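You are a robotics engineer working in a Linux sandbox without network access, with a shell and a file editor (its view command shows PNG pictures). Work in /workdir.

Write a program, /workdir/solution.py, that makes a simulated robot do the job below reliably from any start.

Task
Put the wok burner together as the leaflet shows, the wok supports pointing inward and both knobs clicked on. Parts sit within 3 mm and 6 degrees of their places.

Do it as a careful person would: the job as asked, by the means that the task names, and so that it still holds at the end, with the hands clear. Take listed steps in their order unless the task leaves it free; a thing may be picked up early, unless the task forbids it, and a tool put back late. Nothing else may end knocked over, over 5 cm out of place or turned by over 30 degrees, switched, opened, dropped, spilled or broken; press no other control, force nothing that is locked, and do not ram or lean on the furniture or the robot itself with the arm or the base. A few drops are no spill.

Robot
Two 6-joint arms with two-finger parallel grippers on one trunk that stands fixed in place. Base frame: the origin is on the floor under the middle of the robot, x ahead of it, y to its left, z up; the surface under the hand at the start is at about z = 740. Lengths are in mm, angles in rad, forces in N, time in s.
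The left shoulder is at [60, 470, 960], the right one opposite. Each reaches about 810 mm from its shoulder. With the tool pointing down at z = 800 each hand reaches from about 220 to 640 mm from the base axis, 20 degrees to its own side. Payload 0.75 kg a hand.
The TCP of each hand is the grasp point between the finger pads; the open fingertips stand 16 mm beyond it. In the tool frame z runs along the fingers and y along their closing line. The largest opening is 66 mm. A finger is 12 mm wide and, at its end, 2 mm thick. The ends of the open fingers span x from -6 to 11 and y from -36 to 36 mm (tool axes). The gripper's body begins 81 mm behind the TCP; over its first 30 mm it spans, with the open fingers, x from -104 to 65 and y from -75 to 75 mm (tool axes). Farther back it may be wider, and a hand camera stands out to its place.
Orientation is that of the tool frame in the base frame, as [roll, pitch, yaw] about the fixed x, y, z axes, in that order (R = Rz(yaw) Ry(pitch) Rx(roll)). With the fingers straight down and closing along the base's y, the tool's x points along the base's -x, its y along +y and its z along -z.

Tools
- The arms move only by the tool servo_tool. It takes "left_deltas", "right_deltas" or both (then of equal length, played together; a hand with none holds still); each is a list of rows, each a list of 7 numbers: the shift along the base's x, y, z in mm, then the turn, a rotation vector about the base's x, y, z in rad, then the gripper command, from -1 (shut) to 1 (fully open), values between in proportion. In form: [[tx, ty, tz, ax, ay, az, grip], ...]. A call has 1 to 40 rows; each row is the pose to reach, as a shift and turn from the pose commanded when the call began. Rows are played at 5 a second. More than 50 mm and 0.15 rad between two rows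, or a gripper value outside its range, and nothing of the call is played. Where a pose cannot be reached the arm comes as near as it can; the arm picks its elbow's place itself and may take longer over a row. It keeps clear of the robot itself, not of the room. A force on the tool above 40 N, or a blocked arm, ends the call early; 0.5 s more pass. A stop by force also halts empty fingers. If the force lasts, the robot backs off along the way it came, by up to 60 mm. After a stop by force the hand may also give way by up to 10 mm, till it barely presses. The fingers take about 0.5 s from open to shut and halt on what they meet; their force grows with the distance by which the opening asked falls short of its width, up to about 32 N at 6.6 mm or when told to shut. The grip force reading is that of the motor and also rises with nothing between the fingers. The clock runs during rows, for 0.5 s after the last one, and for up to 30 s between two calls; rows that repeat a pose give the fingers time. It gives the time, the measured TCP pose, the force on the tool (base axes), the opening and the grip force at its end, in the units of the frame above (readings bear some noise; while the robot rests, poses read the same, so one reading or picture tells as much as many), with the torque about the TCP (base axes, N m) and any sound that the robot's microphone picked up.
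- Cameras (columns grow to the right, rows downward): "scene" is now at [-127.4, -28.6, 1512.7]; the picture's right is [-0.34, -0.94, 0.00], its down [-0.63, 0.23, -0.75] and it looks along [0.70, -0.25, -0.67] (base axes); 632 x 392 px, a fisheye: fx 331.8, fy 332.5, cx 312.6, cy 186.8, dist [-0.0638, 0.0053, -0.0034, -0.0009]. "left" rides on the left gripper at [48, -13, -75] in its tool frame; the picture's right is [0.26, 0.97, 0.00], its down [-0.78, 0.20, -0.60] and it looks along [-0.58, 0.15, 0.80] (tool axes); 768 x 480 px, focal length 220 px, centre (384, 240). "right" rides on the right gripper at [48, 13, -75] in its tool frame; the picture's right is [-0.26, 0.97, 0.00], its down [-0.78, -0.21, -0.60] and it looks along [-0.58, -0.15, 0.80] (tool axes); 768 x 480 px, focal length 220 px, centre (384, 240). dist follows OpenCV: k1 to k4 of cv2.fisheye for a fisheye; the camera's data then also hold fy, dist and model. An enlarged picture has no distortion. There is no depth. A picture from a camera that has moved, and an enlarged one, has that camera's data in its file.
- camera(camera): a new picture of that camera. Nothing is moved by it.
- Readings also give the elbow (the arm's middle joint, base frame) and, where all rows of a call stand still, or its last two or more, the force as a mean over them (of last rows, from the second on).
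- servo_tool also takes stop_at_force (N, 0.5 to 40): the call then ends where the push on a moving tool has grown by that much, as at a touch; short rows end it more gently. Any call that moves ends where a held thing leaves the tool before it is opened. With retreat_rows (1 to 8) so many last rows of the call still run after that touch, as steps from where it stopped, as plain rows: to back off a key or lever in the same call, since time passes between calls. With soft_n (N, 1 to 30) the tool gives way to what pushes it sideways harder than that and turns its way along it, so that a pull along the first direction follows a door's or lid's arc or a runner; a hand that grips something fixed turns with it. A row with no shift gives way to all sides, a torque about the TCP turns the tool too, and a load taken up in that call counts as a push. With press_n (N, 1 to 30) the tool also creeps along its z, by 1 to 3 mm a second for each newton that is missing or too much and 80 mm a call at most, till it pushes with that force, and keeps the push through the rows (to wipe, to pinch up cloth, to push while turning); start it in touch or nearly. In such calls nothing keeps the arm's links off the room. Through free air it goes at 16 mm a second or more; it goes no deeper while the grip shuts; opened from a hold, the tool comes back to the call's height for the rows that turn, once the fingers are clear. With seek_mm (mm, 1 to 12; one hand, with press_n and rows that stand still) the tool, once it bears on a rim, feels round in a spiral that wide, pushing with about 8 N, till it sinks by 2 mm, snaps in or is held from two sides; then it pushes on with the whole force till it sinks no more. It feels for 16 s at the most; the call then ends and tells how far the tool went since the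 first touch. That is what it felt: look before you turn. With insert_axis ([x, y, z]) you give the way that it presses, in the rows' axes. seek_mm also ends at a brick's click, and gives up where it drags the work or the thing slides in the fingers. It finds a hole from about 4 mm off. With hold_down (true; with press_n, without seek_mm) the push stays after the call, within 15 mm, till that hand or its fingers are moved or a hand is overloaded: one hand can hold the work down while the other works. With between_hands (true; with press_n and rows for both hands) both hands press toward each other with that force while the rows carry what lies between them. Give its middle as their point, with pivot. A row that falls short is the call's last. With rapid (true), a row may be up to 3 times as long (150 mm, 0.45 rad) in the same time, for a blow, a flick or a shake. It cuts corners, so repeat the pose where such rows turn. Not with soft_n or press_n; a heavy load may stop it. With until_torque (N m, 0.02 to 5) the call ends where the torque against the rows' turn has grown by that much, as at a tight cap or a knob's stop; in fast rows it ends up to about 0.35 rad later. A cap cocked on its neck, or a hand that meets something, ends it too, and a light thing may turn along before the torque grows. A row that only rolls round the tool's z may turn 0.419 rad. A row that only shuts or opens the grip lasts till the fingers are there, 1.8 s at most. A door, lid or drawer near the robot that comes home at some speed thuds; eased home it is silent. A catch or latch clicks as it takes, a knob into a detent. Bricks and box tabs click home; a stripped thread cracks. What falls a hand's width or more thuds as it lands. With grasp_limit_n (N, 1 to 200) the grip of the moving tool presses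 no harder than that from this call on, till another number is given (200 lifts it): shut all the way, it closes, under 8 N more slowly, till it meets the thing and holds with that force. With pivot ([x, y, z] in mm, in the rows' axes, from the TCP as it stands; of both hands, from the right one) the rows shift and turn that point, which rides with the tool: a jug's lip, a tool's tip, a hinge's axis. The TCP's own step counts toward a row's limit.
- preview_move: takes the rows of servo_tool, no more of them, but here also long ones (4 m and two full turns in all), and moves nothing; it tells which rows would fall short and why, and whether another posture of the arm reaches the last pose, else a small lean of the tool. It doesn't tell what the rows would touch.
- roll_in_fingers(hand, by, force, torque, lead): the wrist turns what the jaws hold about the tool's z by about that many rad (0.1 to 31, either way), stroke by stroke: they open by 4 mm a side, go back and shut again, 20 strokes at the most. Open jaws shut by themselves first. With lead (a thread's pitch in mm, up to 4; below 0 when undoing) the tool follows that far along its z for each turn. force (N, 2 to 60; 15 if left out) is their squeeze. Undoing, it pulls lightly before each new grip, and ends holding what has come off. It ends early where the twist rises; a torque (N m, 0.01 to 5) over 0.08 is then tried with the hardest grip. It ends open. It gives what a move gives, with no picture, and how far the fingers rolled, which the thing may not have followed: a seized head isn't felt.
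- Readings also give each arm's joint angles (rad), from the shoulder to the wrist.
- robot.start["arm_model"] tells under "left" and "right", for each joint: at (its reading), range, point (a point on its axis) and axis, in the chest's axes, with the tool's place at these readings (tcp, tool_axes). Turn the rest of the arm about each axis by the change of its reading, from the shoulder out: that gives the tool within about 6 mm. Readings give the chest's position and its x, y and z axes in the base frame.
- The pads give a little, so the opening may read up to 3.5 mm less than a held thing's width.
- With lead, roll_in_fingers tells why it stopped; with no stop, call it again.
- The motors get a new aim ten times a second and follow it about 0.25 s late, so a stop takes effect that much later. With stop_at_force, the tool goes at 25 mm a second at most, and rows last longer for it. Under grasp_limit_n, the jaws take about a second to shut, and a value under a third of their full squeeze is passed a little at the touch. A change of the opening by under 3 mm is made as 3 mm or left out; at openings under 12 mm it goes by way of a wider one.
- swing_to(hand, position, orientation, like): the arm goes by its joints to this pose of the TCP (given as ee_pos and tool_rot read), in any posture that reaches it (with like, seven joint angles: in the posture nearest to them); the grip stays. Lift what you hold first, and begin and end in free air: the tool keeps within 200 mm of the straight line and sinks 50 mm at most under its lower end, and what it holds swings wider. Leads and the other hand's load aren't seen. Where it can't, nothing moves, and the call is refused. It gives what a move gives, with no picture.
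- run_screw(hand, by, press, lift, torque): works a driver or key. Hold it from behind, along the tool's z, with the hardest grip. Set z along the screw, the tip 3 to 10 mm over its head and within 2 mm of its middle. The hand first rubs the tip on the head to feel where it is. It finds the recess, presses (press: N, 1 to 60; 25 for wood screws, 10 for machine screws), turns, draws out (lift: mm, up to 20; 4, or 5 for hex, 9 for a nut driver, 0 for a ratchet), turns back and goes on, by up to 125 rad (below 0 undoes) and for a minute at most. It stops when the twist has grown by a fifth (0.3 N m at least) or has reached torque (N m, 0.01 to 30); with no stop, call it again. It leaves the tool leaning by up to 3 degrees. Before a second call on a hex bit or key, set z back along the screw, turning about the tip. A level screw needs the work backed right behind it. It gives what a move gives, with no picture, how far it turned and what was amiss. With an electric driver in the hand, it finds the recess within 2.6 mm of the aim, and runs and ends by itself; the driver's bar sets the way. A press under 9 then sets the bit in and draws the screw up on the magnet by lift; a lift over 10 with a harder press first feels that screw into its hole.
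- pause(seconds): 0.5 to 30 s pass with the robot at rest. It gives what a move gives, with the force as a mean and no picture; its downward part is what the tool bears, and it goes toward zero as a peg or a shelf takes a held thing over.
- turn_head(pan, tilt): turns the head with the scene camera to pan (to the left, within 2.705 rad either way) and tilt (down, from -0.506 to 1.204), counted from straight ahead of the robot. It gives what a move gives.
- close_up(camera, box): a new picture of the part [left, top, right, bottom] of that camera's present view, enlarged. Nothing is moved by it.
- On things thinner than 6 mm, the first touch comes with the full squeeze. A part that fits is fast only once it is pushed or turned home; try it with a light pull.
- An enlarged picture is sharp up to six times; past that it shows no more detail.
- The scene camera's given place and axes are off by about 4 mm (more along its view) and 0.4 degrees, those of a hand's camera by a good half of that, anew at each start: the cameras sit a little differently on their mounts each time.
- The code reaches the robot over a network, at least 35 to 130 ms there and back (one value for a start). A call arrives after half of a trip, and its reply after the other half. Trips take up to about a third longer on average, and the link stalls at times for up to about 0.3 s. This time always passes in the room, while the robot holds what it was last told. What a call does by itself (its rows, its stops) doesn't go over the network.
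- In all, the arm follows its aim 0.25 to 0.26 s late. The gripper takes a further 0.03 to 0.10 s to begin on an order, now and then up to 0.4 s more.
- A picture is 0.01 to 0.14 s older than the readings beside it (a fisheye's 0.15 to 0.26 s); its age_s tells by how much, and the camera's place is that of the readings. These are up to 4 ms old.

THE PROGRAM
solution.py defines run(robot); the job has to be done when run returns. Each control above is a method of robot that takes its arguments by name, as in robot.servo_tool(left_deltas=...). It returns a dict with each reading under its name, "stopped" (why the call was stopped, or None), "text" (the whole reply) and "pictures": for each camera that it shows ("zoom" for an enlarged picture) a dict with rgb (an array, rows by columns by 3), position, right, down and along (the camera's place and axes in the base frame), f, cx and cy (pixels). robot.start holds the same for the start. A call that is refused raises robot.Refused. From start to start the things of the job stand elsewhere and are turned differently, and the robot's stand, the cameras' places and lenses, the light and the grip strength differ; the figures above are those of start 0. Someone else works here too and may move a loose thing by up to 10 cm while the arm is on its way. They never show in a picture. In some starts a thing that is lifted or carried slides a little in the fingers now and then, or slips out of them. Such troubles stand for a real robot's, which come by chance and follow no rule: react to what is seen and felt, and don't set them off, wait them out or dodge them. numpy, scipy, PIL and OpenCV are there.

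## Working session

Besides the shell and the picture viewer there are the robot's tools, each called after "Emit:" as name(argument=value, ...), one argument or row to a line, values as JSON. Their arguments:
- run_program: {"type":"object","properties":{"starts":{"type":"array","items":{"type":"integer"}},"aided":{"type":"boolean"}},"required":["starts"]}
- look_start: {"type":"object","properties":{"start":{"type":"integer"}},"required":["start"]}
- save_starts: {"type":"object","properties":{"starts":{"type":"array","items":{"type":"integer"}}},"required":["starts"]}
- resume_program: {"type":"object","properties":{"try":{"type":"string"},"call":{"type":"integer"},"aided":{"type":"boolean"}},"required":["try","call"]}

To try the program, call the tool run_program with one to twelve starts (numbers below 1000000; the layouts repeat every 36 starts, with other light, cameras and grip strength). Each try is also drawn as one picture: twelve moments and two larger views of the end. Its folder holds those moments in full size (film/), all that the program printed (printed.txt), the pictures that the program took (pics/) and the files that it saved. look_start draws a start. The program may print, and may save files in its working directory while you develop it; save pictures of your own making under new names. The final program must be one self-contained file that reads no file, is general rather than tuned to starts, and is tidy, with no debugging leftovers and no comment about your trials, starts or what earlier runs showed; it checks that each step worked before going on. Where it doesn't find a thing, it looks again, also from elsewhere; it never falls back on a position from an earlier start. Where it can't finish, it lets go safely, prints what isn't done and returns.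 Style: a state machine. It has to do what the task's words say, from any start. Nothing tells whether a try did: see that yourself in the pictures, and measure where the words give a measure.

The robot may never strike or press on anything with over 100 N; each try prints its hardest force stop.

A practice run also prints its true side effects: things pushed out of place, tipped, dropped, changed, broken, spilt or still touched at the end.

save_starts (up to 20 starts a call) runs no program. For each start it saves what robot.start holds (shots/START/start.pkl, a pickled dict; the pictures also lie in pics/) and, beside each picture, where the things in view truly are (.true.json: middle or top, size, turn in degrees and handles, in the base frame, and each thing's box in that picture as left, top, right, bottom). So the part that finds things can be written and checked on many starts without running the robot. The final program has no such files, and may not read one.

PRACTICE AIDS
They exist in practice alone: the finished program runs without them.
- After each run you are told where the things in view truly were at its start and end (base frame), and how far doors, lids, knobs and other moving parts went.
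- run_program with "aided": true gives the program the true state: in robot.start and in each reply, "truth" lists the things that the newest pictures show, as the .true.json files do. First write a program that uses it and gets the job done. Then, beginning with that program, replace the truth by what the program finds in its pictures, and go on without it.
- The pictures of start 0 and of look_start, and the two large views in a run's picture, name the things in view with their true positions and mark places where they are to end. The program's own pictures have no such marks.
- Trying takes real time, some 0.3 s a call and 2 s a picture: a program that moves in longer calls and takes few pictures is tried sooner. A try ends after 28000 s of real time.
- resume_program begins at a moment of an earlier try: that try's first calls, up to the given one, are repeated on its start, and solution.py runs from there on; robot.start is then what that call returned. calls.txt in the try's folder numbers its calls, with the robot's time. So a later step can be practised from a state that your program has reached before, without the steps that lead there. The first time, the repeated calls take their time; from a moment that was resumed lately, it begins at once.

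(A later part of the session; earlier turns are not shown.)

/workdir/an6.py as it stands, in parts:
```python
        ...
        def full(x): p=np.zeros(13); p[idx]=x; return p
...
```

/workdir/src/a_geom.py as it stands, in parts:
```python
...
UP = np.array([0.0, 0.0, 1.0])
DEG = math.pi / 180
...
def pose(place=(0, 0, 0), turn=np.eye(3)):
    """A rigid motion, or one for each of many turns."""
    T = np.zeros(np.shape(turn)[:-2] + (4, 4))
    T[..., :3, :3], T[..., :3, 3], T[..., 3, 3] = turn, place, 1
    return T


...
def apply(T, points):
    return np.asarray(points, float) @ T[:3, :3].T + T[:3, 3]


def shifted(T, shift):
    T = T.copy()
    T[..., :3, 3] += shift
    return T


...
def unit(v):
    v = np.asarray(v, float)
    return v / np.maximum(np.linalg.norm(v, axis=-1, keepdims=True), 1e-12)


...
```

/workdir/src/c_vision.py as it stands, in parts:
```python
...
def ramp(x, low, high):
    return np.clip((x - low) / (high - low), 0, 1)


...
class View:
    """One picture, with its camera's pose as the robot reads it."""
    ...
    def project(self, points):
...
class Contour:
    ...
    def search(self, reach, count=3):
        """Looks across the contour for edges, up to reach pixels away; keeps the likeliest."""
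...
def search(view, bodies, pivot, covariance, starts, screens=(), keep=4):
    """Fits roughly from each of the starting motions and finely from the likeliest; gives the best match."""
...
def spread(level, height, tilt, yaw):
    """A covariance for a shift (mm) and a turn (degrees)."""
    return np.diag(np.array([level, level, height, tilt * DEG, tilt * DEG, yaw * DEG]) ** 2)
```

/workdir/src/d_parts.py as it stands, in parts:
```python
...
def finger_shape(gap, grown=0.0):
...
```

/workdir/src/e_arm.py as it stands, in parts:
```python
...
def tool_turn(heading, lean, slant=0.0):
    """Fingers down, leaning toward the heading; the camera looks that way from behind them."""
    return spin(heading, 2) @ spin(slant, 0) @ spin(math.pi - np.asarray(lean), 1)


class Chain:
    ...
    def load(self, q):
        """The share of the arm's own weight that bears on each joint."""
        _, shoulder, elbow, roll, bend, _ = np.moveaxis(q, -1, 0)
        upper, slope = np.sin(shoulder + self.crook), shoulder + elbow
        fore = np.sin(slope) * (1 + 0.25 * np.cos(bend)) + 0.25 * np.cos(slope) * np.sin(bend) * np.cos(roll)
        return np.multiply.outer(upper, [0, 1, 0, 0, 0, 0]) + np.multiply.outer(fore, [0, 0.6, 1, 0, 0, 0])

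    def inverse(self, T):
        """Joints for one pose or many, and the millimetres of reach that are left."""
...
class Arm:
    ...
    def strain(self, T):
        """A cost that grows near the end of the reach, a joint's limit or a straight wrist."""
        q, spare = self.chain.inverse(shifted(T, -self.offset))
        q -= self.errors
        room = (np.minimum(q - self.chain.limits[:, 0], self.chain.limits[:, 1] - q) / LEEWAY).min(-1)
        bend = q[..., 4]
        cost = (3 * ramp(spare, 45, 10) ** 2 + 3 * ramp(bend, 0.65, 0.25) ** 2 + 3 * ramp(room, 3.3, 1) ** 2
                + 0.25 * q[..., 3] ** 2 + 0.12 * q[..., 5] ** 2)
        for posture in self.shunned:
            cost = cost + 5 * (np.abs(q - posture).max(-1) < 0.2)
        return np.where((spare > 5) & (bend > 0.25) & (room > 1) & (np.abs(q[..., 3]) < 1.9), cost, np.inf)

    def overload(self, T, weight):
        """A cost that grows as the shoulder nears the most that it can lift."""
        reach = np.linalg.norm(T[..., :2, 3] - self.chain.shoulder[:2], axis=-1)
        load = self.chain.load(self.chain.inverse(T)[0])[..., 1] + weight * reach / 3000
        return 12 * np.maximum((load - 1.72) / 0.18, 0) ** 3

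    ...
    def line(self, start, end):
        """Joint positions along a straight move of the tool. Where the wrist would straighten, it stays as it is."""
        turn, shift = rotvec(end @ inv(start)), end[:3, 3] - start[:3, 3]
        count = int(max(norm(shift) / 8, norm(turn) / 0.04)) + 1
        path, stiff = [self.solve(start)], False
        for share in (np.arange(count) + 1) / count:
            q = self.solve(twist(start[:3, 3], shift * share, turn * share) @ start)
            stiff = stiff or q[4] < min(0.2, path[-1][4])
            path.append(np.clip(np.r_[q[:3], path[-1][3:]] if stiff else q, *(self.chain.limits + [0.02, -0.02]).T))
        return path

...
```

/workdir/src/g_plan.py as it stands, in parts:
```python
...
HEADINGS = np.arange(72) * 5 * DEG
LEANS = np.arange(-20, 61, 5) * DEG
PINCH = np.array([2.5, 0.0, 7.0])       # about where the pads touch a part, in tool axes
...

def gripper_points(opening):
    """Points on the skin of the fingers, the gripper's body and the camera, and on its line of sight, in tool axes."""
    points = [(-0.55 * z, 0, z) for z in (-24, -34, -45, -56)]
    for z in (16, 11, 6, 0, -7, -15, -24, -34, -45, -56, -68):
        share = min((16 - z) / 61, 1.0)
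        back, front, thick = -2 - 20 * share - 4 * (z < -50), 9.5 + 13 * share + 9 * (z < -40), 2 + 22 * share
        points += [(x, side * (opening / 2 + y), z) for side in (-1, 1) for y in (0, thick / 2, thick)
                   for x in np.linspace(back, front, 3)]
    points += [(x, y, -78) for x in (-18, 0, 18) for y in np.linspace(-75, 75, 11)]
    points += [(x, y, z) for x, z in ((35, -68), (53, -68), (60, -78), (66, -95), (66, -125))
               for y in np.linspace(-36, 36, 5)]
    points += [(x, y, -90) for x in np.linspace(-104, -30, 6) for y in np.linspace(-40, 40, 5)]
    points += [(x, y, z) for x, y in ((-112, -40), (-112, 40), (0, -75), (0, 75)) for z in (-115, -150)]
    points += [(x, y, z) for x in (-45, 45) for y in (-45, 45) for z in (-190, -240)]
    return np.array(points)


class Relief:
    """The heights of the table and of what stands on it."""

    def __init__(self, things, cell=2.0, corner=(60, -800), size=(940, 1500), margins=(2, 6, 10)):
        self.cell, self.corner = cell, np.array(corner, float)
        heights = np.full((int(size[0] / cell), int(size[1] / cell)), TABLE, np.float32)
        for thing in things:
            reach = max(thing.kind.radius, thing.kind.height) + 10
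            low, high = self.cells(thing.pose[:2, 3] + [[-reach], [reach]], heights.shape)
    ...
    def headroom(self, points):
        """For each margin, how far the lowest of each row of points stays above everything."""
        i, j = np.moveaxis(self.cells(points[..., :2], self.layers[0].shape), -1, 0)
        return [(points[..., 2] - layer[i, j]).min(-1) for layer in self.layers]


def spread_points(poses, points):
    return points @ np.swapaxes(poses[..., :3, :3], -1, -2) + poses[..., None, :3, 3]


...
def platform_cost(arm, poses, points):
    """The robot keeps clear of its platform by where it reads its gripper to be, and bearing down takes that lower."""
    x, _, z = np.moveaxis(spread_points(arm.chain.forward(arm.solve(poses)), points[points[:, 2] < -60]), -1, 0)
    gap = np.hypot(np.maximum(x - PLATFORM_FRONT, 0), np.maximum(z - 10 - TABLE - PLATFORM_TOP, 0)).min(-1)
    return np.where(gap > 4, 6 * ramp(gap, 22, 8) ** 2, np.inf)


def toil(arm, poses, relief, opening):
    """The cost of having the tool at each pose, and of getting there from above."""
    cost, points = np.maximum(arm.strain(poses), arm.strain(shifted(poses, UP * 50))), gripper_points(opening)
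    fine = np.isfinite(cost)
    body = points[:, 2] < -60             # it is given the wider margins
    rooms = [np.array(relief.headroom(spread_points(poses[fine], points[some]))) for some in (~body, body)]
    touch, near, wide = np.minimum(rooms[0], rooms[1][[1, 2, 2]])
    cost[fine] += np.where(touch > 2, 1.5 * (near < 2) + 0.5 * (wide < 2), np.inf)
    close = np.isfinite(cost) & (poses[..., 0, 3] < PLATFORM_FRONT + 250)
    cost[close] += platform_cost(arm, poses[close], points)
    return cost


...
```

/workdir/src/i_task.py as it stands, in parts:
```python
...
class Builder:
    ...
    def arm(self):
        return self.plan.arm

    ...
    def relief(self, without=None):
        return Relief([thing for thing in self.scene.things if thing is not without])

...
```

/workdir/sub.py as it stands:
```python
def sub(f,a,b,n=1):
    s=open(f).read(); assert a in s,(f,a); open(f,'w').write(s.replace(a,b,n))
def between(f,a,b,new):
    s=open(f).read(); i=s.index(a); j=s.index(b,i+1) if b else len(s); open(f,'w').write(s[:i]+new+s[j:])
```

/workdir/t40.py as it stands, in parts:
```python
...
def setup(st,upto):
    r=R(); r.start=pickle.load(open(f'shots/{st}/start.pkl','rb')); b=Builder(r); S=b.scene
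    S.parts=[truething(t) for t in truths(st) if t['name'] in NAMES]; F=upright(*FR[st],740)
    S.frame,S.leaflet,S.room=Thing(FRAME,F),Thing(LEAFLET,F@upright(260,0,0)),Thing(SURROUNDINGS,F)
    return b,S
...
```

```bash
cd /workdir && cat src/h_scene.py; cat t13.py t40.py t41.py sub.py build.sh
```

```text
# ---------------------------------------------------------------- what stands where

WORKTOP = np.array([[-222.0, -540.0], [460.0, 540.0]])        # its corners, seen from the frame
STANDING = spread(5, 0.3, 0.2, 5)
PAINTED = {BLACK: (HEAD, SUPPORT, BLACK_KNOB), BRASS: (LARGE_CAP, SMALL_CAP), RED: (RED_KNOB,)}

Sighting = collections.namedtuple("Sighting", "quality thing")


def settle(view, kind, T, screens, covariance=STANDING):
    """Fits a thing that lies about at T, and tells how well it fits."""
    thing = Thing(kind, T)
    match = fit(view, [thing.body], thing.middle, covariance, (8, 4, 2.5, 1.5), screens)
    shift = (apply(match.motion, thing.middle) - thing.middle) * [1, 1, 0]
    thing.pose = twist(thing.middle, shift, UP * yaw_of(match.motion)) @ T
    return Sighting(match.quality, thing)


def seek(view, kind, place, span, yaws, screens, rest=np.eye(4), covariance=STANDING):
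    """The best sighting of a kind of thing within span of a place."""
    poses = [upright(*place[:2], TABLE, yaw) @ rest for yaw in yaws]
    return settle(view, kind, scan(view, kind.shape, poses, span, max(3, span / 12))[0], screens, covariance)


def recognise(view, kind, place, span, rests, screens, covariance=STANDING):
    """The best sighting of a kind of thing near a place, in any of the rests and at any turn."""
    sightings = []
    for rest in rests:
        yaws = kind.yaws(10 * DEG) if abs(rest[2, 2]) > 0.98 else HEADINGS[::2]
        for group in np.array_split(yaws, len(yaws) // 12 + 1):
            sightings.append(seek(view, kind, place, span, group, screens, rest, covariance))
    return best_of(sightings)


class Scene:
    def __init__(self, robot):
        self.robot = robot
        self.platform = Thing(PLATFORM, upright(0, 0, TABLE))
        self.frame = self.leaflet = self.room = self.lens = None
        self.parts = []
        self.fallen = set()               # the kinds of which a part may have fallen over

    @property
    def things(self):
        return [thing for thing in (self.frame, self.leaflet, self.room, self.platform, *self.parts) if thing]

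    def seated(self, kind):
        return [part for part in self.parts if part.kind is kind and part.seat is not None]

    def loose(self, kind=None):
        return [part for part in self.parts if kind in (None, part.kind) and part.seat is None]

    def missing(self, kind):
        return kind.count - len(self.seated(kind)) - len(self.loose(kind))

    def screens(self, *without):
        """The bodies that may hide something."""
        bodies = [thing.body for thing in self.things if thing not in (self.room, self.platform, *without)]
        return bodies + [(PLATFORM.shape, shifted(self.platform.pose, (-7, 0, -6)))]

    def on_worktop(self, points):
        local = apply(inv(self.frame.pose), points)[..., :2]
        return ((local > WORKTOP[0]) & (local < WORKTOP[1])).all(-1)

    def picture(self, points=None):
        """A picture of the scene camera, enlarged to take in the points if there are any."""
        if points is None:
            picture = self.robot.camera(camera="scene")["pictures"]["scene"]
            view = self.lens = View(picture, (1, 1, 1))
        else:
            picture = self.robot.close_up(camera="scene", box=enlargement(self.lens, points))["pictures"]["zoom"]
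            view = View(picture, (1, 1, 1))
            view.screen([thing.body for thing in (self.leaflet,) if thing])
        middle = (420, -50) if points is None else np.mean(points, 0)
        return View(picture, table_colour(view, middle, 190))

    def find_frame(self):
        """Finds the frame and the leaflet behind it. What is on the frame goes with it."""
        view = self.picture()
        poses = [upright(450, y, TABLE, yaw) for y in (-250, 0, 250) for yaw in np.arange(-40, 50, 10) * DEG]
        rough = Thing(FRAME, scan(view, FRAME.shape, poses, 220, 12)[0])
        view = self.picture(rough.bounds(50))
        mounted = [part for part in self.parts if part.seat is not None]
        screens = [(part.kind.shape, rough.pose @ inv(self.frame.pose) @ part.pose) for part in mounted]
        quarters = [rough.pose @ upright(0, 0, 0, k * math.pi / 2) for k in range(4)]
        frame = best_of(settle(view, FRAME, T, screens) for T in quarters).thing
        quality, frame = settle(view, FRAME, frame.pose, screens)
        trace("frame", quality, frame.pose[:2, 3], yaw_of(frame.pose) / DEG)  # dev
        if quality < 0.35:
            return False
        for part in mounted:
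            part.pose = frame.pose @ inv(self.frame.pose) @ part.pose
        self.frame, self.room = frame, Thing(SURROUNDINGS, frame.pose)
        guess = frame.pose @ pose((260, 0, 0))
        view = self.picture(apply(guess, list(itertools.product((-40, 140), (-310, 310), (0, 280)))))
        yaws = yaw_of(guess) + np.arange(-9, 10, 3) * DEG
        self.leaflet = seek(view, LEAFLET, guess[:, 3], 110, yaws, [frame.body]).thing
        trace("leaflet", 0.5, (inv(frame.pose) @ self.leaflet.pose)[:2, 3], yaw_of(self.leaflet.pose) / DEG)  # dev
        show("leaflet", view, [self.leaflet.body, frame.body])  # dev
        return True

    def unchanged(self):
        """Whether one picture still shows the frame and each loose part where they were."""
        view = self.picture()
        scores = [scan(view, thing.kind.shape, [thing.pose], 9, 3)[1] for thing in (self.frame, *self.loose())]
        trace("roll call", np.array(scores) * 100)  # dev
        if scores[0] < 0.1:
            self.find_frame()
        return min(scores) > 0.1

    def twists(self, parts):
        """By what angle the scene camera shows each part that is on the frame turned from its believed pose."""
        view = self.picture(self.frame.bounds(0))
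        frame = settle(view, FRAME, self.frame.pose, self.screens(self.frame)).thing
        view.pose = self.frame.pose @ inv(frame.pose) @ view.pose
        matches = [fit(view, [part.body], part.pose[:3, 3], spread(1.5, 1, 0.5, 5), (6, 3, 1.5), self.screens(part))
                   for part in parts]
        trace("twists", np.array([(*part.middle[:2], match.quality * 100, (yaw_of(match.motion @ part.pose)) / DEG) for part, match in zip(parts, matches)]).ravel())  # dev
        show("review", view, [(part.kind.shape, match.motion @ part.pose) for part, match in zip(parts, matches)], self.screens(*parts))  # dev
        return [yaw_of(match.motion) if match.quality > 0.3 else 0.0 for match in matches]

    def survey(self):
        """Finds the loose parts anew. Those that the scene camera cannot see are believed to be where they were."""
        before = self.loose()
        self.parts = [part for part in self.parts if part not in before]
        for y in (-330, 330, 0):
            corners = list(itertools.product((-222, 400), (y - 220, y + 220), (0, 50)))
            view = self.picture(apply(self.frame.pose, corners))
            self.take_stock(view)
            show("survey", view, [thing.body for thing in self.parts + [self.frame]])  # dev
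        for part in before:
            counts = [len(Contour(self.lens, [part.body], screens).points) for screens in (self.screens(), ())]
            if self.missing(part.kind) and counts[0] < 0.6 * counts[1] and self.is_free(part):
                self.parts.append(part)

    def is_free(self, part):
        """Whether no other part is known to stand in its place."""
        return all(norm(part.middle - other.middle) > 22 for other in self.loose())

    def take_stock(self, view, in_front=()):
        """Adds the missing parts that the view shows on the worktop."""
        def note(sighting):
            quality, part = sighting
            whole = in_front or view.shows(view.project(part.bounds(0))).all()
            trace("  sighting", part.kind.name, quality, part.middle, part.pose[2, :3], bool(whole))  # dev
            clear = quality > (0.4 if part.kind.shape.faint else 0.6)
            if clear and whole and self.missing(part.kind) and self.on_worktop(part.middle) and self.is_free(part):
                self.parts.append(part)
                view.screen([part.body])

        view.screen([*in_front, *self.screens()])
        places = apply(self.frame.pose, [(x, y, 0) for x in range(-140, 400, 120) for y in range(-480, 481, 120)])
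        places = places[view.shows(view.project(places))]
        for kind in (RING, PAN):
            if self.missing(kind):
                rough = [scan(view, kind.shape, [pose(place)], 88, 8) for place in places]
                rough = sorted(rough, key=lambda found: -found[1])[:4]
                if rough:
                    note(best_of(settle(view, kind, T, [*in_front, *self.screens()]) for T, _ in rough))
        pixels = np.stack(np.meshgrid(*map(np.arange, view.size)), -1)
        places = view.on_plane(pixels, TABLE + 15)
        depths = (places - view.eye) @ view.pose[:3, 2]
        for paint, kinds in PAINTED.items():
            blobs = (view.map(paint, 1.0) > 0.5) & self.on_worktop(places) & (depths > 0)
            for _ in range(14):
                if not any(self.missing(kind) for kind in kinds):
                    break
                unexplained = (blobs & (view.clear > 0.5)).astype(np.uint8)
                girth = cv2.distanceTransform(unexplained, cv2.DIST_L2, 3) * depths / view.f
                peak = np.unravel_index(girth.argmax(), girth.shape)
                if girth[peak] < 4.5:
                    break
                screens = [*in_front, *self.screens()]
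                sightings = [recognise(view, kind, places[peak], 55 if kind is HEAD else 15, [rest], screens)
                             for kind in kinds for rest in kind.rests[:None if kind in self.fallen else 1]]
                note(max(sightings, key=lambda sighting: sighting.quality + 0.05 * sighting.thing.stands))
                blobs &= np.linalg.norm(places - places[peak], axis=2) > 20
# offline planner: whole sequence with relays; t13.py START[:dx,dy] ...
from dev import *
FR={0:(456,-95),1:(406,-145),2:(406,-145),3:(506,-45),4:(406,-45),5:(406,-95),6:(456,-95),7:(456,-95),8:(456,5),9:(506,5),10:(456,-95),11:(506,-45),12:(456,5),13:(556,-95),14:(406,-45),15:(456,-145),16:(506,-95),17:(406,-145),18:(406,-145),19:(406,-45),20:(506,-145),21:(456,-145),22:(506,-95),23:(456,-145),24:(406,-95),25:(406,-95),26:(456,-45),27:(556,-145),28:(456,5),29:(506,55),30:(506,-95),31:(456,5)}
class R: pass
def metric(a,T,kind): return a.chain.load(a.chain.inverse(T)[0])[1]+kind.weight*norm(T[:2,3]-a.chain.shoulder[:2])/3000
for a in sys.argv[1:]:
    st=int(a.split(':')[0]); to=np.array(eval(a.split(':')[1]) if ':' in a else FR[st],float); d=np.r_[to-FR[st],0]
    r=R(); r.start=pickle.load(open(f'shots/{st}/start.pkl','rb')); b=Builder(r); t0=time.time(); S=b.scene
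    S.parts=[truething(t) for t in truths(st) if t['name'] in NAMES]; F=upright(*to,740)
    for p in S.parts: p.pose=shifted(p.pose,d)
    S.frame,S.leaflet,S.room=Thing(FRAME,F),Thing(LEAFLET,F@upright(260,0,0)),Thing(SURROUNDINGS,F)
    line=[]
    for kind in STEPS:
        n=0
        while S.loose(kind) and n<3:
            t1=time.time(); pl=min(b.seating_plans(kind,S.loose(kind)),key=lambda p:p.cost); p=pl.part
            if pl.cost>4.5 or pl.seat is None: line.append('%s/%s%.0f:%.1f@%.0f,%.0f'%(kind.name.split()[-1][:4],pl.arm.side[0],angle_between(-pl.grasp[:3,2],UP)/DEG,pl.cost,*p.pose[:2,3])+'m%.2f'%metric(pl.arm,p.pose@pl.grasp,kind)+('' if pl.spot is None else '>%.0f,%.0f(%.0fs)'%(*pl.spot[:2,3],time.time()-t1)))
            if not np.isfinite(pl.cost): S.parts.remove(p)
            elif pl.seat is None: p.pose=pl.spot; n+=1; b.setbacks+=.5
            else: p.pose,p.seat=b.seats(kind)[pl.seat],pl.seat; n=0; b.setbacks=0
    print(a,F[:2,3].round(),len(S.parts),' '.join(line),flush=True)
from dev import *
FR={23:(456,-145),27:(556,-145),28:(456,5),30:(506,-95)}
class R: pass
def setup(st,upto):
    r=R(); r.start=pickle.load(open(f'shots/{st}/start.pkl','rb')); b=Builder(r); S=b.scene
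    S.parts=[truething(t) for t in truths(st) if t['name'] in NAMES]; F=upright(*FR[st],740)
    S.frame,S.leaflet,S.room=Thing(FRAME,F),Thing(LEAFLET,F@upright(260,0,0)),Thing(SURROUNDINGS,F)
    return b,S
def seatall(b,S,upto,keep):
    for kind in STEPS:
        for p in S.loose(kind):
            if p is keep: continue
            n,T=next(iter(b.free_seats(kind).items())); p.pose,p.seat=T,n
        if kind is upto: break
if __name__=='__main__':
  for st,kind,xy in ((28,SMALL_CAP,(603,-59)),(30,SMALL_CAP,(656,-137)),(23,RED_KNOB,(614,-11)),(27,SUPPORT,(722,313))):
    for early in (0,1):
        b,S=setup(st,kind); p=min(S.loose(kind),key=lambda p:norm(p.pose[:2,3]-xy))
        if not early: seatall(b,S,kind,p)
        rel=b.relief(p); G,own=grasps(kind)
        for arm in b.arms:
            P=p.pose@G; st0=arm.strain(P); st1=arm.strain(shifted(P,UP*50)); ov=arm.overload(P,kind.weight)
            pts=gripper_points(openings(kind)[0]); body=pts[:,2]<-60
            f=np.array(rel.headroom(spread_points(P,pts[~body]))); bd=np.array(rel.headroom(spread_points(P,pts[body])))
            ok=np.isfinite(st0+st1+own)
            tk=taking_costs(arm,kind,p.pose,rel)
            print(st,'early' if early else 'late',arm.side,'reachable',ok.sum(),'best',tk.min())
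            if ok.any() and not early:
                m=np.where(ok,np.minimum(f[0],bd[1]),-999); idx=np.argsort(-m.ravel())[:6]
                for i in idx:
                    r,c=np.unravel_index(i,m.shape); q,sp=arm.chain.inverse(P[r,c])
                    print('    hold',r//17,'lean',-20+5*(r%17),'head',c*5,'fing',f[:,r,c],'body',bd[:,r,c],'strain %.1f %.1f ov %.1f'%(st0[r,c],st1[r,c],ov[r,c]),'q',q,'spare %.0f'%sp)
from t40 import *
def gset(height,pad,slants,leans):
    G=[];lab=[]
    for s in slants:
        for l in leans:
            g=np.tile(np.eye(4),(72,1,1)); g[:,:3,:3]=tool_turn(HEADINGS,l*DEG,s*DEG); g[:,:3,3]=UP*height-g[:,:3,:3]@[PINCH[0],0,pad]
            G.append(g); lab+= [(s,l,h*5) for h in range(72)]
    return np.concatenate(G),np.array(lab)
for st,kind,xy,hold in ((28,SMALL_CAP,(603,-59),(21,12)),(30,SMALL_CAP,(656,-137),(21,12)),(23,RED_KNOB,(614,-11),(17,12))):
  for early in (0,1):
    b,S=setup(st,kind); p=min(S.loose(kind),key=lambda p:norm(p.pose[:2,3]-xy))
    if not early: seatall(b,S,kind,p)
    rel=Relief([t for t in S.things if t is not p],margins=(0,2,4,6,10))
    G,lab=gset(*hold,np.arange(-30,31,5),np.arange(0,66,2.5)); P=upright(*p.pose[:3,3])@G
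    pts=gripper_points(kind.width+12); body=pts[:,2]<-60
    for arm in b.arms:
      q,sp=arm.chain.inverse(P)
      for lee,mb in ((0.035,0.25),(0.02,0.15),(0.01,0.1)):
        ok=(sp>3)&(q[:,1]<1.2217-lee)&(q[:,4]>mb)&(abs(q[:,3])<1.9)
        if not ok.any(): continue
        f=np.array(rel.headroom(spread_points(P[ok],pts[~body]))); bd=np.array(rel.headroom(spread_points(P[ok],pts[body])))
        m=np.minimum(f[1],bd[2]); s=''
        for mx in (0,10,15,20,30):
            mm=np.where(abs(lab[ok][:,0])<=mx,m,-999); i=mm.argmax(); s+=' | %s %.0f b%.2f s%.3f'%(lab[ok][i].astype(int),mm[i],q[ok][i,4],1.2217-q[ok][i,1])
        print(st,'early' if early else 'late ',arm.side[0],lee,mb,s)
def sub(f,a,b,n=1):
    s=open(f).read(); assert a in s,(f,a); open(f,'w').write(s.replace(a,b,n))
def between(f,a,b,new):
    s=open(f).read(); i=s.index(a); j=s.index(b,i+1) if b else len(s); open(f,'w').write(s[:i]+new+s[j:])
#!/bin/bash
# build.sh dev [extra files] | final
cd /workdir
if [ "$1" = final ]; then cat src/[a-y]_*.py | grep -v '# dev$' > solution.py
else shift; cat src/[a-y]_*.py devhooks.py "$@" > solution.py; fi
python3 -m py_compile solution.py && wc -l solution.py
```

```bash
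cd /workdir && cp -r src src_036 && grep -n "def ramp" -A4 src/*.py && cat > t43.py <<'E'
from t40 import *
b,S=setup(23,None); arm=b.arms[0]; c=arm.chain
print(c.upper,c.fore,c.hand,c.crook,c.limits.T)
for hold in ((12,7.5),(16,11),(19,11),(19,12),(20,13),(21,11),(24,12)):
  s=''
  for lee,mb,step in ((0.035,0.25,5),(0.02,0.25,5),(0.015,0.2,5),(0.015,0.15,5),(0.015,0.15,2.5),(0.005,0.1,1)):
    best=0
    for lean in np.arange(20,66,step):
        R=tool_turn(0,lean*DEG); d=np.arange(650,780,0.5)
        P=np.tile(pose(turn=R),(len(d),1,1)); P[:,:3,3]=np.c_[60+d,np.full(len(d),c.shoulder[1]),np.full(len(d),740+hold[0])]-R@[2.5,0,hold[1]]
        q,sp=c.inverse(P); ok=(sp>5)&(q[:,1]<c.limits[1,1]-lee)&(q[:,4]>mb)&(abs(q[:,3])<1.9)
        if ok.any() and d[ok].max()>best: best=d[ok].max(); bl=lean; k=np.flatnonzero(ok)[-1]; info=(q[k,4],sp[k],arm.overload(P[k],0.1),c.load(q[k])[1])
    s+=' | %.0f l%.0f b%.2f sp%.0f ld%.2f'%(best,bl,info[0],info[1],info[3])
  print(hold,s)
E
python3 t43.py
```

```text
src/c_vision.py:4:def ramp(x, low, high):
src/c_vision.py-5-    return np.clip((x - low) / (high - low), 0, 1)
src/c_vision.py-6-
src/c_vision.py-7-
src/c_vision.py-8-def likeness(rgb, paint):
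305.83546229958364 300.00968317706014 199.8220458307841 0.19593346782686327 [[-3.05 -1.82  0.03 -3.05 -1.83 -3.05]
 [ 3.05  1.22  3.11  3.05  2.2   3.05]]
(12, 7.5)  | 722 l45 b0.38 sp26 ld1.64 | 730 l50 b0.26 sp28 ld1.64 | 732 l50 b0.27 sp27 ld1.65 | 732 l50 b0.27 sp27 ld1.65 | 734 l52 b0.20 sp29 ld1.64 | 738 l56 b0.11 sp31 ld1.64
(16, 11)  | 734 l50 b0.27 sp28 ld1.64 | 736 l50 b0.29 sp26 ld1.65 | 737 l50 b0.29 sp25 ld1.65 | 742 l55 b0.15 sp29 ld1.65 | 742 l55 b0.15 sp29 ld1.65 | 745 l57 b0.11 sp30 ld1.65
(19, 11)  | 734 l50 b0.28 sp28 ld1.65 | 738 l50 b0.30 sp25 ld1.65 | 738 l50 b0.30 sp24 ld1.65 | 743 l55 b0.16 sp29 ld1.65 | 743 l55 b0.16 sp29 ld1.65 | 746 l57 b0.12 sp29 ld1.65
(19, 12)  | 736 l50 b0.28 sp28 ld1.65 | 738 l50 b0.30 sp25 ld1.65 | 740 l50 b0.31 sp24 ld1.66 | 744 l55 b0.17 sp28 ld1.65 | 744 l55 b0.17 sp28 ld1.65 | 748 l57 b0.12 sp29 ld1.65
(20, 13)  | 737 l50 b0.29 sp27 ld1.65 | 740 l50 b0.31 sp24 ld1.65 | 741 l50 b0.31 sp23 ld1.66 | 746 l55 b0.17 sp28 ld1.65 | 746 l55 b0.17 sp28 ld1.65 | 749 l57 b0.12 sp28 ld1.65
(21, 11)  | 736 l50 b0.29 sp27 ld1.65 | 738 l50 b0.31 sp24 ld1.65 | 739 l50 b0.31 sp23 ld1.66 | 744 l55 b0.17 sp28 ld1.65 | 744 l55 b0.17 sp28 ld1.65 | 748 l57 b0.13 sp28 ld1.65
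(24, 12)  | 738 l50 b0.30 sp26 ld1.65 | 740 l50 b0.32 sp23 ld1.66 | 742 l50 b0.32 sp22 ld1.66 | 746 l55 b0.18 sp27 ld1.65 | 746 l55 b0.18 sp27 ld1.65 | 750 l58 b0.11 sp28 ld1.65
```

```bash
cd /workdir && cat t42.py; cat x_body.py; ls runs/038_start28 runs/038_start28/pics | head -40; cat mont.py
```

```text
from dev import *
out=pickle.load(open('runs/038_start28/body.pkl','rb')); fs=[]
def body(side):
    s=1 if side=='right' else -1
    axes=np.array([[-0.26*s,0.97,0],[-0.78,-0.21*s,-0.6],[-0.58,-0.15*s,0.8]]).T
    b=Shape(2.0).box((-8,8),(-8,8),(-16,0),BLACK,pose((48,13*s,-75),axes))
    b.box((-19,19),(-75,75),(-104,-81),BLACK)
    b.block([(x,y*k,z) for k in (-1,1) for z in (-104,-107) for x,y in ((-19,75),(19,75),(31,25))],BLACK)
    b.block([(x,y*s+dy,z+dz) for x,y,z in ((15,3,-90),(50,14,-84)) for dy in (-3.5,3.5) for dz in (-3.5,3.5)],BLACK)
    return b
for i,(side,T,gap,pic) in enumerate(out):
    v=View(pic,(150,150,150)); k=2
    im=(255*(pic['rgb'][:,:,::-1]/255.)**0.55).astype(np.uint8); im=cv2.resize(im,None,fx=k,fy=k,interpolation=cv2.INTER_CUBIC)
    F=finger_shape(gap); piv=apply(T,(0,0,-40))
    m=search(v,[(F,T)],piv,spread(3,3,1.5,1.5),[pose(v.pose[:3,:2]@a) for a in itertools.product((-4,0,4),repeat=2)])
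    T2=m.motion@T; print(side,m.quality,(T2-T)[:3,3])
    c=Contour(v,[(F,T2),(body(side),T2)],(),True)
    for q in c.pixels: cv2.circle(im,tuple(int((x+.5)*k) for x in q),1,(0,255,0),-1)
    q=(v.project(apply(T2,(15,0,-70)))*k).astype(int); q=np.clip(q,400,im.shape[0]-400); im=im[q[1]-400:q[1]+400,q[0]-400:q[0]+400]
    f=f'v/body{i:02d}_{side}.png'; cv2.imwrite(f,im); fs.append(f)

def run(robot):
    b = Builder(robot); L, Rr = b.arms
    for arm in b.arms: arm.swing_home()
    robot.turn_head(pan=-0.1, tilt=0.88); b.scene.find_frame(); b.scene.survey(); b.calibrate()
    for arm in b.arms: b.park(arm)
    out = []
    robot.turn_head(pan=0, tilt=0.6)
    b.scene.picture()
    for arm, other, sgn in ((Rr, L, -1), (L, Rr, 1)):
        arm.opening = 38
        for heading, lean, roll in ((-0.6*sgn, 30, 0), (-1.3*sgn, 60, 0), (-1.57*sgn, 88, 0), (-1.57*sgn, 88, -0.8*sgn), (-1.57*sgn, 88, -1.57*sgn), (-1.57*sgn, 88, -2.3*sgn), (-1.57*sgn, 88, 0.8*sgn), (-1.57*sgn, 88, 1.57*sgn), (-1.57*sgn, 88, 2.3*sgn)):
            T = pose((250, -60*sgn, 1180), tool_turn(heading, lean * DEG) @ spin(roll, 2))
            try:
                arm.swing(T); arm.fingers(38); robot.pause(seconds=0.6)
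            except Exception as e:
                print('refused', e); continue
            pic = robot.close_up(camera='scene', box=enlargement(b.scene.lens, apply(arm.tool, list(itertools.product((-90, 90), (-80, 80), (-150, 20))))))['pictures']['zoom']
            out.append((arm.side, arm.tool, arm.gap, pic))
        arm.swing_home()
    pickle.dump(out, open('body.pkl', 'wb'))
    for arm, w in ((L, 0.3), (Rr, -0.3)):
        for q1 in (1.10, 1.17, 1.19, 1.20, 1.21, 1.218):
            q = np.array([w * -1, q1, 0.6, 0, 0.3, 0])
            try:
                arm.follow([q], 20)
            except Exception as e: print('exc', e)
            print(arm.side, q1, np.round(arm.joints * 1000), np.round(arm.command * 1000), arm.read[:3, 3], arm.force)
        for bend in (0.2, 0.15, 0.1, 0.2, 0.3):
            for roll in (0, 0.3):
                q = np.array([w * -1, 1.18, 0.62, roll, bend, -roll])
                try:
                    arm.follow([q], 10)
                except Exception as e: print('exc', e)
                print(arm.side, 'bend', bend, roll, np.round(arm.joints * 1000), np.round(arm.command * 1000), np.round(arm.last[arm.side + '_joint angles'], 3).tolist())
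        arm.follow([np.array([w * -1, 0.7, 0.8, 0, 0.8, 0])]); arm.swing_home()
runs/038_start28:
body.pkl
calls.txt
film
film.png
pics
printed.txt
solution.py
trace.txt
v

runs/038_start28/pics:
000_left.json
000_left.png
000_right.json
000_right.png
000_scene.json
000_scene.png
004_scene.json
004_scene.png
005_zoom.json
005_zoom.png
006_zoom.json
006_zoom.png
007_zoom.json
007_zoom.png
008_zoom.json
008_zoom.png
010_zoom.json
010_zoom.png
013_left.json
013_left.png
014_left.json
014_left.png
016_left.json
016_left.png
021_right.json
021_right.png
022_right.json
022_right.png
import sys, cv2, numpy as np
def mont(files, out, cols=2, w=None, label=True):
    ims=[cv2.imread(f) if isinstance(f,str) else f for f in files]
    if w: ims=[cv2.resize(i,(w,int(i.shape[0]*w/i.shape[1])),interpolation=cv2.INTER_AREA if w<i.shape[1] else cv2.INTER_CUBIC) for i in ims]
    H=max(i.shape[0] for i in ims); W=max(i.shape[1] for i in ims)
    rows=(len(ims)+cols-1)//cols
    o=np.zeros((rows*H,cols*W,3),np.uint8)
    for k,i in enumerate(ims):
        y,x=k//cols*H,k%cols*W
        o[y:y+i.shape[0],x:x+i.shape[1]]=i
        if label and isinstance(files[k],str):
            cv2.putText(o,'/'.join(files[k].split('/')[-3:]).replace('/pics','').replace('.png',''),(x+3,y+14),0,0.45,(0,255,255),1)
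    cv2.imwrite(out,o)
if __name__=='__main__':
    mont(sys.argv[4:],sys.argv[1],int(sys.argv[2]),int(sys.argv[3]) or None)
```

```bash
cd /workdir && cat > ed.py <<'E'
from sub import *
g='src/g_plan.py'
between(g,'def gripper_points(opening):','class Relief:','''def grid(xs, ys, zs):
    return np.array(list(itertools.product(xs, ys, zs)), float)


# In tool axes: points on the skin of the gripper's body and of the right hand's camera (the left one is its mirror
# image), and on a halo that the camera should have clear round it.
BODY = np.vstack([grid((-18, 0, 18), np.linspace(-75, 75, 11), [-78]), grid([35], (-25, 0, 25), (-95, -122, -150)),
                  grid(np.linspace(-104, -30, 6), np.linspace(-40, 40, 5), [-90]), grid([-112], (-40, 40), (-115, -150)),
                  grid([0], (-75, 75), (-115, -150)), grid((-45, 45), (-45, 45), (-190, -240))])
CAMERA = np.vstack([grid([x], (-3, 10, 22), [z]) for x, z in ((30, -82), (42, -73), (54, -66), (65, -80), (60, -90))])
HALO = np.vstack([grid([x], np.linspace(-36, 36, 5), [z])
                  for x, z in ((35, -68), (53, -68), (60, -78), (66, -95), (66, -125))])


def finger_points(opening):
    """Points on the skin of the fingers, and on the camera's line of sight between them."""
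    points = [(-0.55 * z, 0, z) for z in (-24, -34, -45, -56)]
    for z in (16, 11, 6, 0, -7, -15, -24, -34, -45, -56, -68):
        share = min((16 - z) / 61, 1.0)
        back, front = -2 - 20 * share - 4 * (z < -50), 9.5 + 13 * share + 9 * (-60 < z < -40)
        points += [(x, side * (opening / 2 + y * (2 + 22 * share)), z) for side in (-1, 1) for y in (0, 0.5, 1)
                   for x in np.linspace(back, front, 3)]
    return np.array(points)


def gripper_points(opening):
    return np.vstack([finger_points(opening), BODY, HALO])


''')
sub(g,'LEANS = np.arange(-20, 61, 5) * DEG','LEANS = np.r_[-20:45:5, 45:61:2.5] * DEG')
between(g,'    cost, points = np.maximum(arm.strain(poses)','    close = np.isfinite(cost)','''    cost = np.maximum(arm.strain(poses), arm.strain(shifted(poses, UP * 50)))
    fine = np.isfinite(cost)
    points = np.vstack([finger_points(opening), BODY, CAMERA * [1, 1 if arm.side == "right" else -1, 1]])
    fingers, body, halo = (np.array(relief.headroom(spread_points(poses[fine], some))) < 2
                           for some in (points[points[:, 2] > -60], points[points[:, 2] <= -60], HALO))
    touch, near, wide = fingers | body[[1, 2, 2]]             # the body is given the wider margins
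    cost[fine] += np.where(touch, np.inf, 1.5 * near + 0.5 * wide + 2 * halo[1:].sum(0))
''')
sub(g,'platform_cost(arm, poses[close], points)','platform_cost(arm, poses[close], gripper_points(opening))')
e='src/e_arm.py'
sub(e,'''                + 0.25 * q[..., 3] ** 2 + 0.12 * q[..., 5] ** 2)
''','''                + 0.25 * q[..., 3] ** 2 + 0.12 * q[..., 5] ** 2 + 8 * ramp(bend, 0.25, 0.14) + 8 * ramp(room, 1, 0.35))
''')
sub(e,'(bend > 0.25) & (room > 1)','(bend > 0.14) & (room > 0.35)')
sub(e,'min(0.2, path[-1][4])','min(0.1, path[-1][4])')
sub(e,'[0.02, -0.02]','[0.005, -0.005]')
E
python3 ed.py && head -20 dev.py && cat > t44.py <<'E'
from dev import *
out=pickle.load(open('runs/038_start28/body.pkl','rb')); fs=[]
for i,(side,T,gap,pic) in enumerate(out):
    v=View(pic,(150,150,150)); k=2
    im=(255*(pic['rgb'][:,:,::-1]/255.)**0.55).astype(np.uint8); im=cv2.resize(im,None,fx=k,fy=k,interpolation=cv2.INTER_CUBIC)
    F=finger_shape(gap); piv=apply(T,(0,0,-40))
    m=search(v,[(F,T)],piv,spread(3,3,1.5,1.5),[pose(v.pose[:3,:2]@a) for a in itertools.product((-4,0,4),repeat=2)])
    T2=m.motion@T; print(i,side,round(m.quality,2),(T2-T)[:3,3].round(1), 'view along (tool)',(T2[:3,:3].T@unit(piv-v.eye)).round(2))
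    for P,col in ((finger_points(gap),(0,255,0)),(BODY,(255,128,0)),(CAMERA*[1,1 if side=='right' else -1,1],(0,0,255))):
        for q in v.project(apply(T2,P)): cv2.circle(im,tuple(int((x+.5)*k) for x in q),4,col,-1)
    cv2.imwrite(f'v/body{i:02d}.png',im)
E
python3 t44.py
```

```text
import glob, pickle, json, time, sys
for f in sorted(glob.glob('/workdir/src/[a-y]_*.py')): exec(compile(open(f).read(),f,'exec'))
from mont import mont
np.set_printoptions(precision=2,suppress=True,linewidth=200)
def loadpic(f):
    d=json.load(open(f.replace('.png','.json'))); d['rgb']=cv2.imread(f)[:,:,::-1].copy(); return d
def guess_white(rgb):
    a=rgb[::4,::4].reshape(-1,3).astype(float)+1
    m=(a[:,2]/a[:,0]>0.6)&(a[:,2]/a[:,0]<1.15)&(a.sum(1)>180)
    return np.median(a[m],0)
def mkview(p): 
    v=View(p,guess_white(p['rgb'][:p['rgb'].shape[0]//2])); v.rgb=p['rgb']; return v
def draw(view,bodies,screens=(),k=1,creases=True,crop=None,reach=None):
    im=np.clip(view.image*170,0,255).astype(np.uint8)[:,:,::-1].copy()
    o=np.zeros(2)
    if crop is not None: im=im[crop[1]:crop[3],crop[0]:crop[2]]; o=np.array(crop[:2])
    im=cv2.resize(im,None,fx=k,fy=k,interpolation=cv2.INTER_CUBIC)
    c=Contour(view,bodies,screens,creases)
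    ok=np.ones(len(c.points))
    if reach: c.search(reach); ok=agreement(c.offsets,c.merits,np.zeros(len(ok)),1.5)[1]
0 right 0.74 [ 4.4 -1.3 -0.1] view along (tool) [ 0.44 -0.68  0.58]
1 right 0.54 [3.3 0.5 0.3] view along (tool) [ 0.69 -0.72  0.08]
2 right 0.86 [ 3.4 -3.6  0.3] view along (tool) [-0.06 -0.99  0.14]
3 right 0.51 [ 4.5  1.8 -0.3] view along (tool) [-0.74 -0.67  0.1 ]
4 right 0.55 [ 0.6 -0.4  2.8] view along (tool) [-1.    0.02  0.08]
5 right 0.52 [ 0.6 -2.   3. ] view along (tool) [1.   0.03 0.08]
6 right 0.49 [ 2.8 -1.9  0.5] view along (tool) [0.73 0.68 0.08]
7 right 0.79 [ 3.6 -2.6 -0.7] view along (tool) [0.12 0.99 0.11]
8 left 0.81 [ 4.2 -1.2 -3. ] view along (tool) [0.43 0.61 0.67]
9 left 0.56 [-0.9 -1.6 -2.1] view along (tool) [0.68 0.73 0.1 ]
10 left 0.86 [ 1.5  0.7 -3.8] view along (tool) [-0.05  0.98  0.17]
11 left 0.51 [-0.8 -1.7 -2.5] view along (tool) [-0.75  0.65  0.13]
12 left 0.52 [-1.9 -0.5 -1.2] view along (tool) [-0.99 -0.04  0.14]
13 left 0.45 [ 0.8 -2.5 -4.2] view along (tool) [0.99 0.01 0.13]
14 left 0.52 [-0.9 -1.2 -2.7] view along (tool) [ 0.75 -0.65  0.14]
15 left 0.81 [-0.3  0.4 -4.6] view along (tool) [ 0.14 -0.98  0.15]
```

```bash
cd /workdir && python3 mont.py v/m.png 2 760 v/body02.png v/body07.png v/body10.png v/body15.png
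```

```text
(no output)
```

View /workdir/v/m.png

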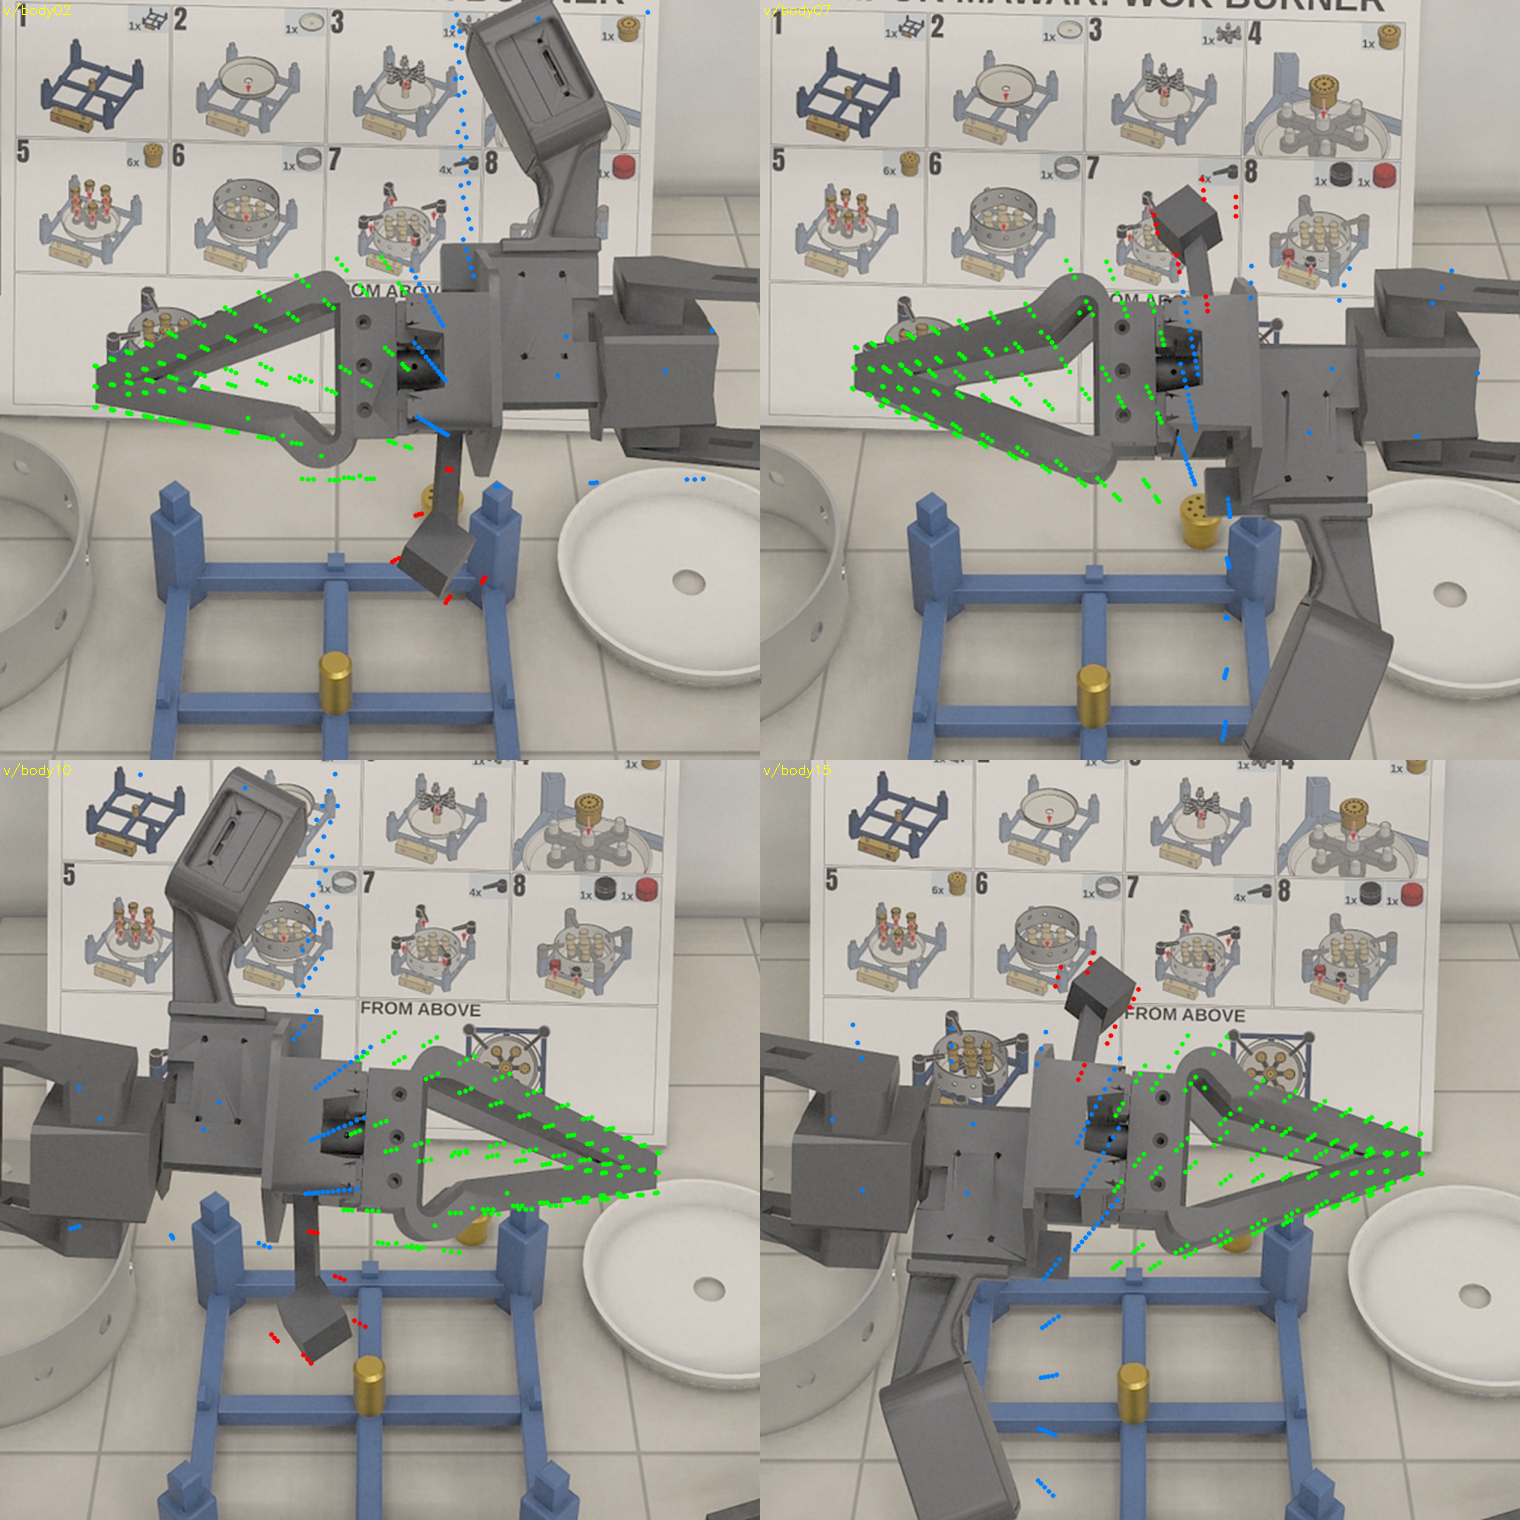

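```bash
cd /workdir && (python3 t13.py 23 28 & python3 t13.py 30 27; wait)
```

```text
30 [506. -95.] 16 head/l10:3.9@357,141m1.35>326,25(6s) cap/r30:8.8@656,-137m1.68 ring/l10:2.3@532,158m1.68>358,105(4s) supp/l0:6.9@379,363m0.97>366,85(7s)
23 [ 456. -145.] 16 head/l25:4.4@500,68m1.76>276,-45(6s) ring/l25:6.3@673,200m1.79>488,55(5s) supp/l5:4.1@359,219m1.10>296,-45(8s) knob/l50:12.4@614,-11m1.67>296,35(6s)
28 [456.   5.] 15 cap/r20:inf@603,-59m1.61
27 [ 556. -145.] 16 head/l10:4.0@423,54m1.71>376,15(4s) ring/l25:15.0@646,139m1.80>528,55(3s) ring/r45:11.5@528,55m1.86>628,-465(3s) supp/l10:4.2@632,316m1.65>376,-5(12s) supp/l40:19.7@722,313m1.78>376,-5(6s) knob/l5:2.0@440,227m1.18>376,-5(6s)
```

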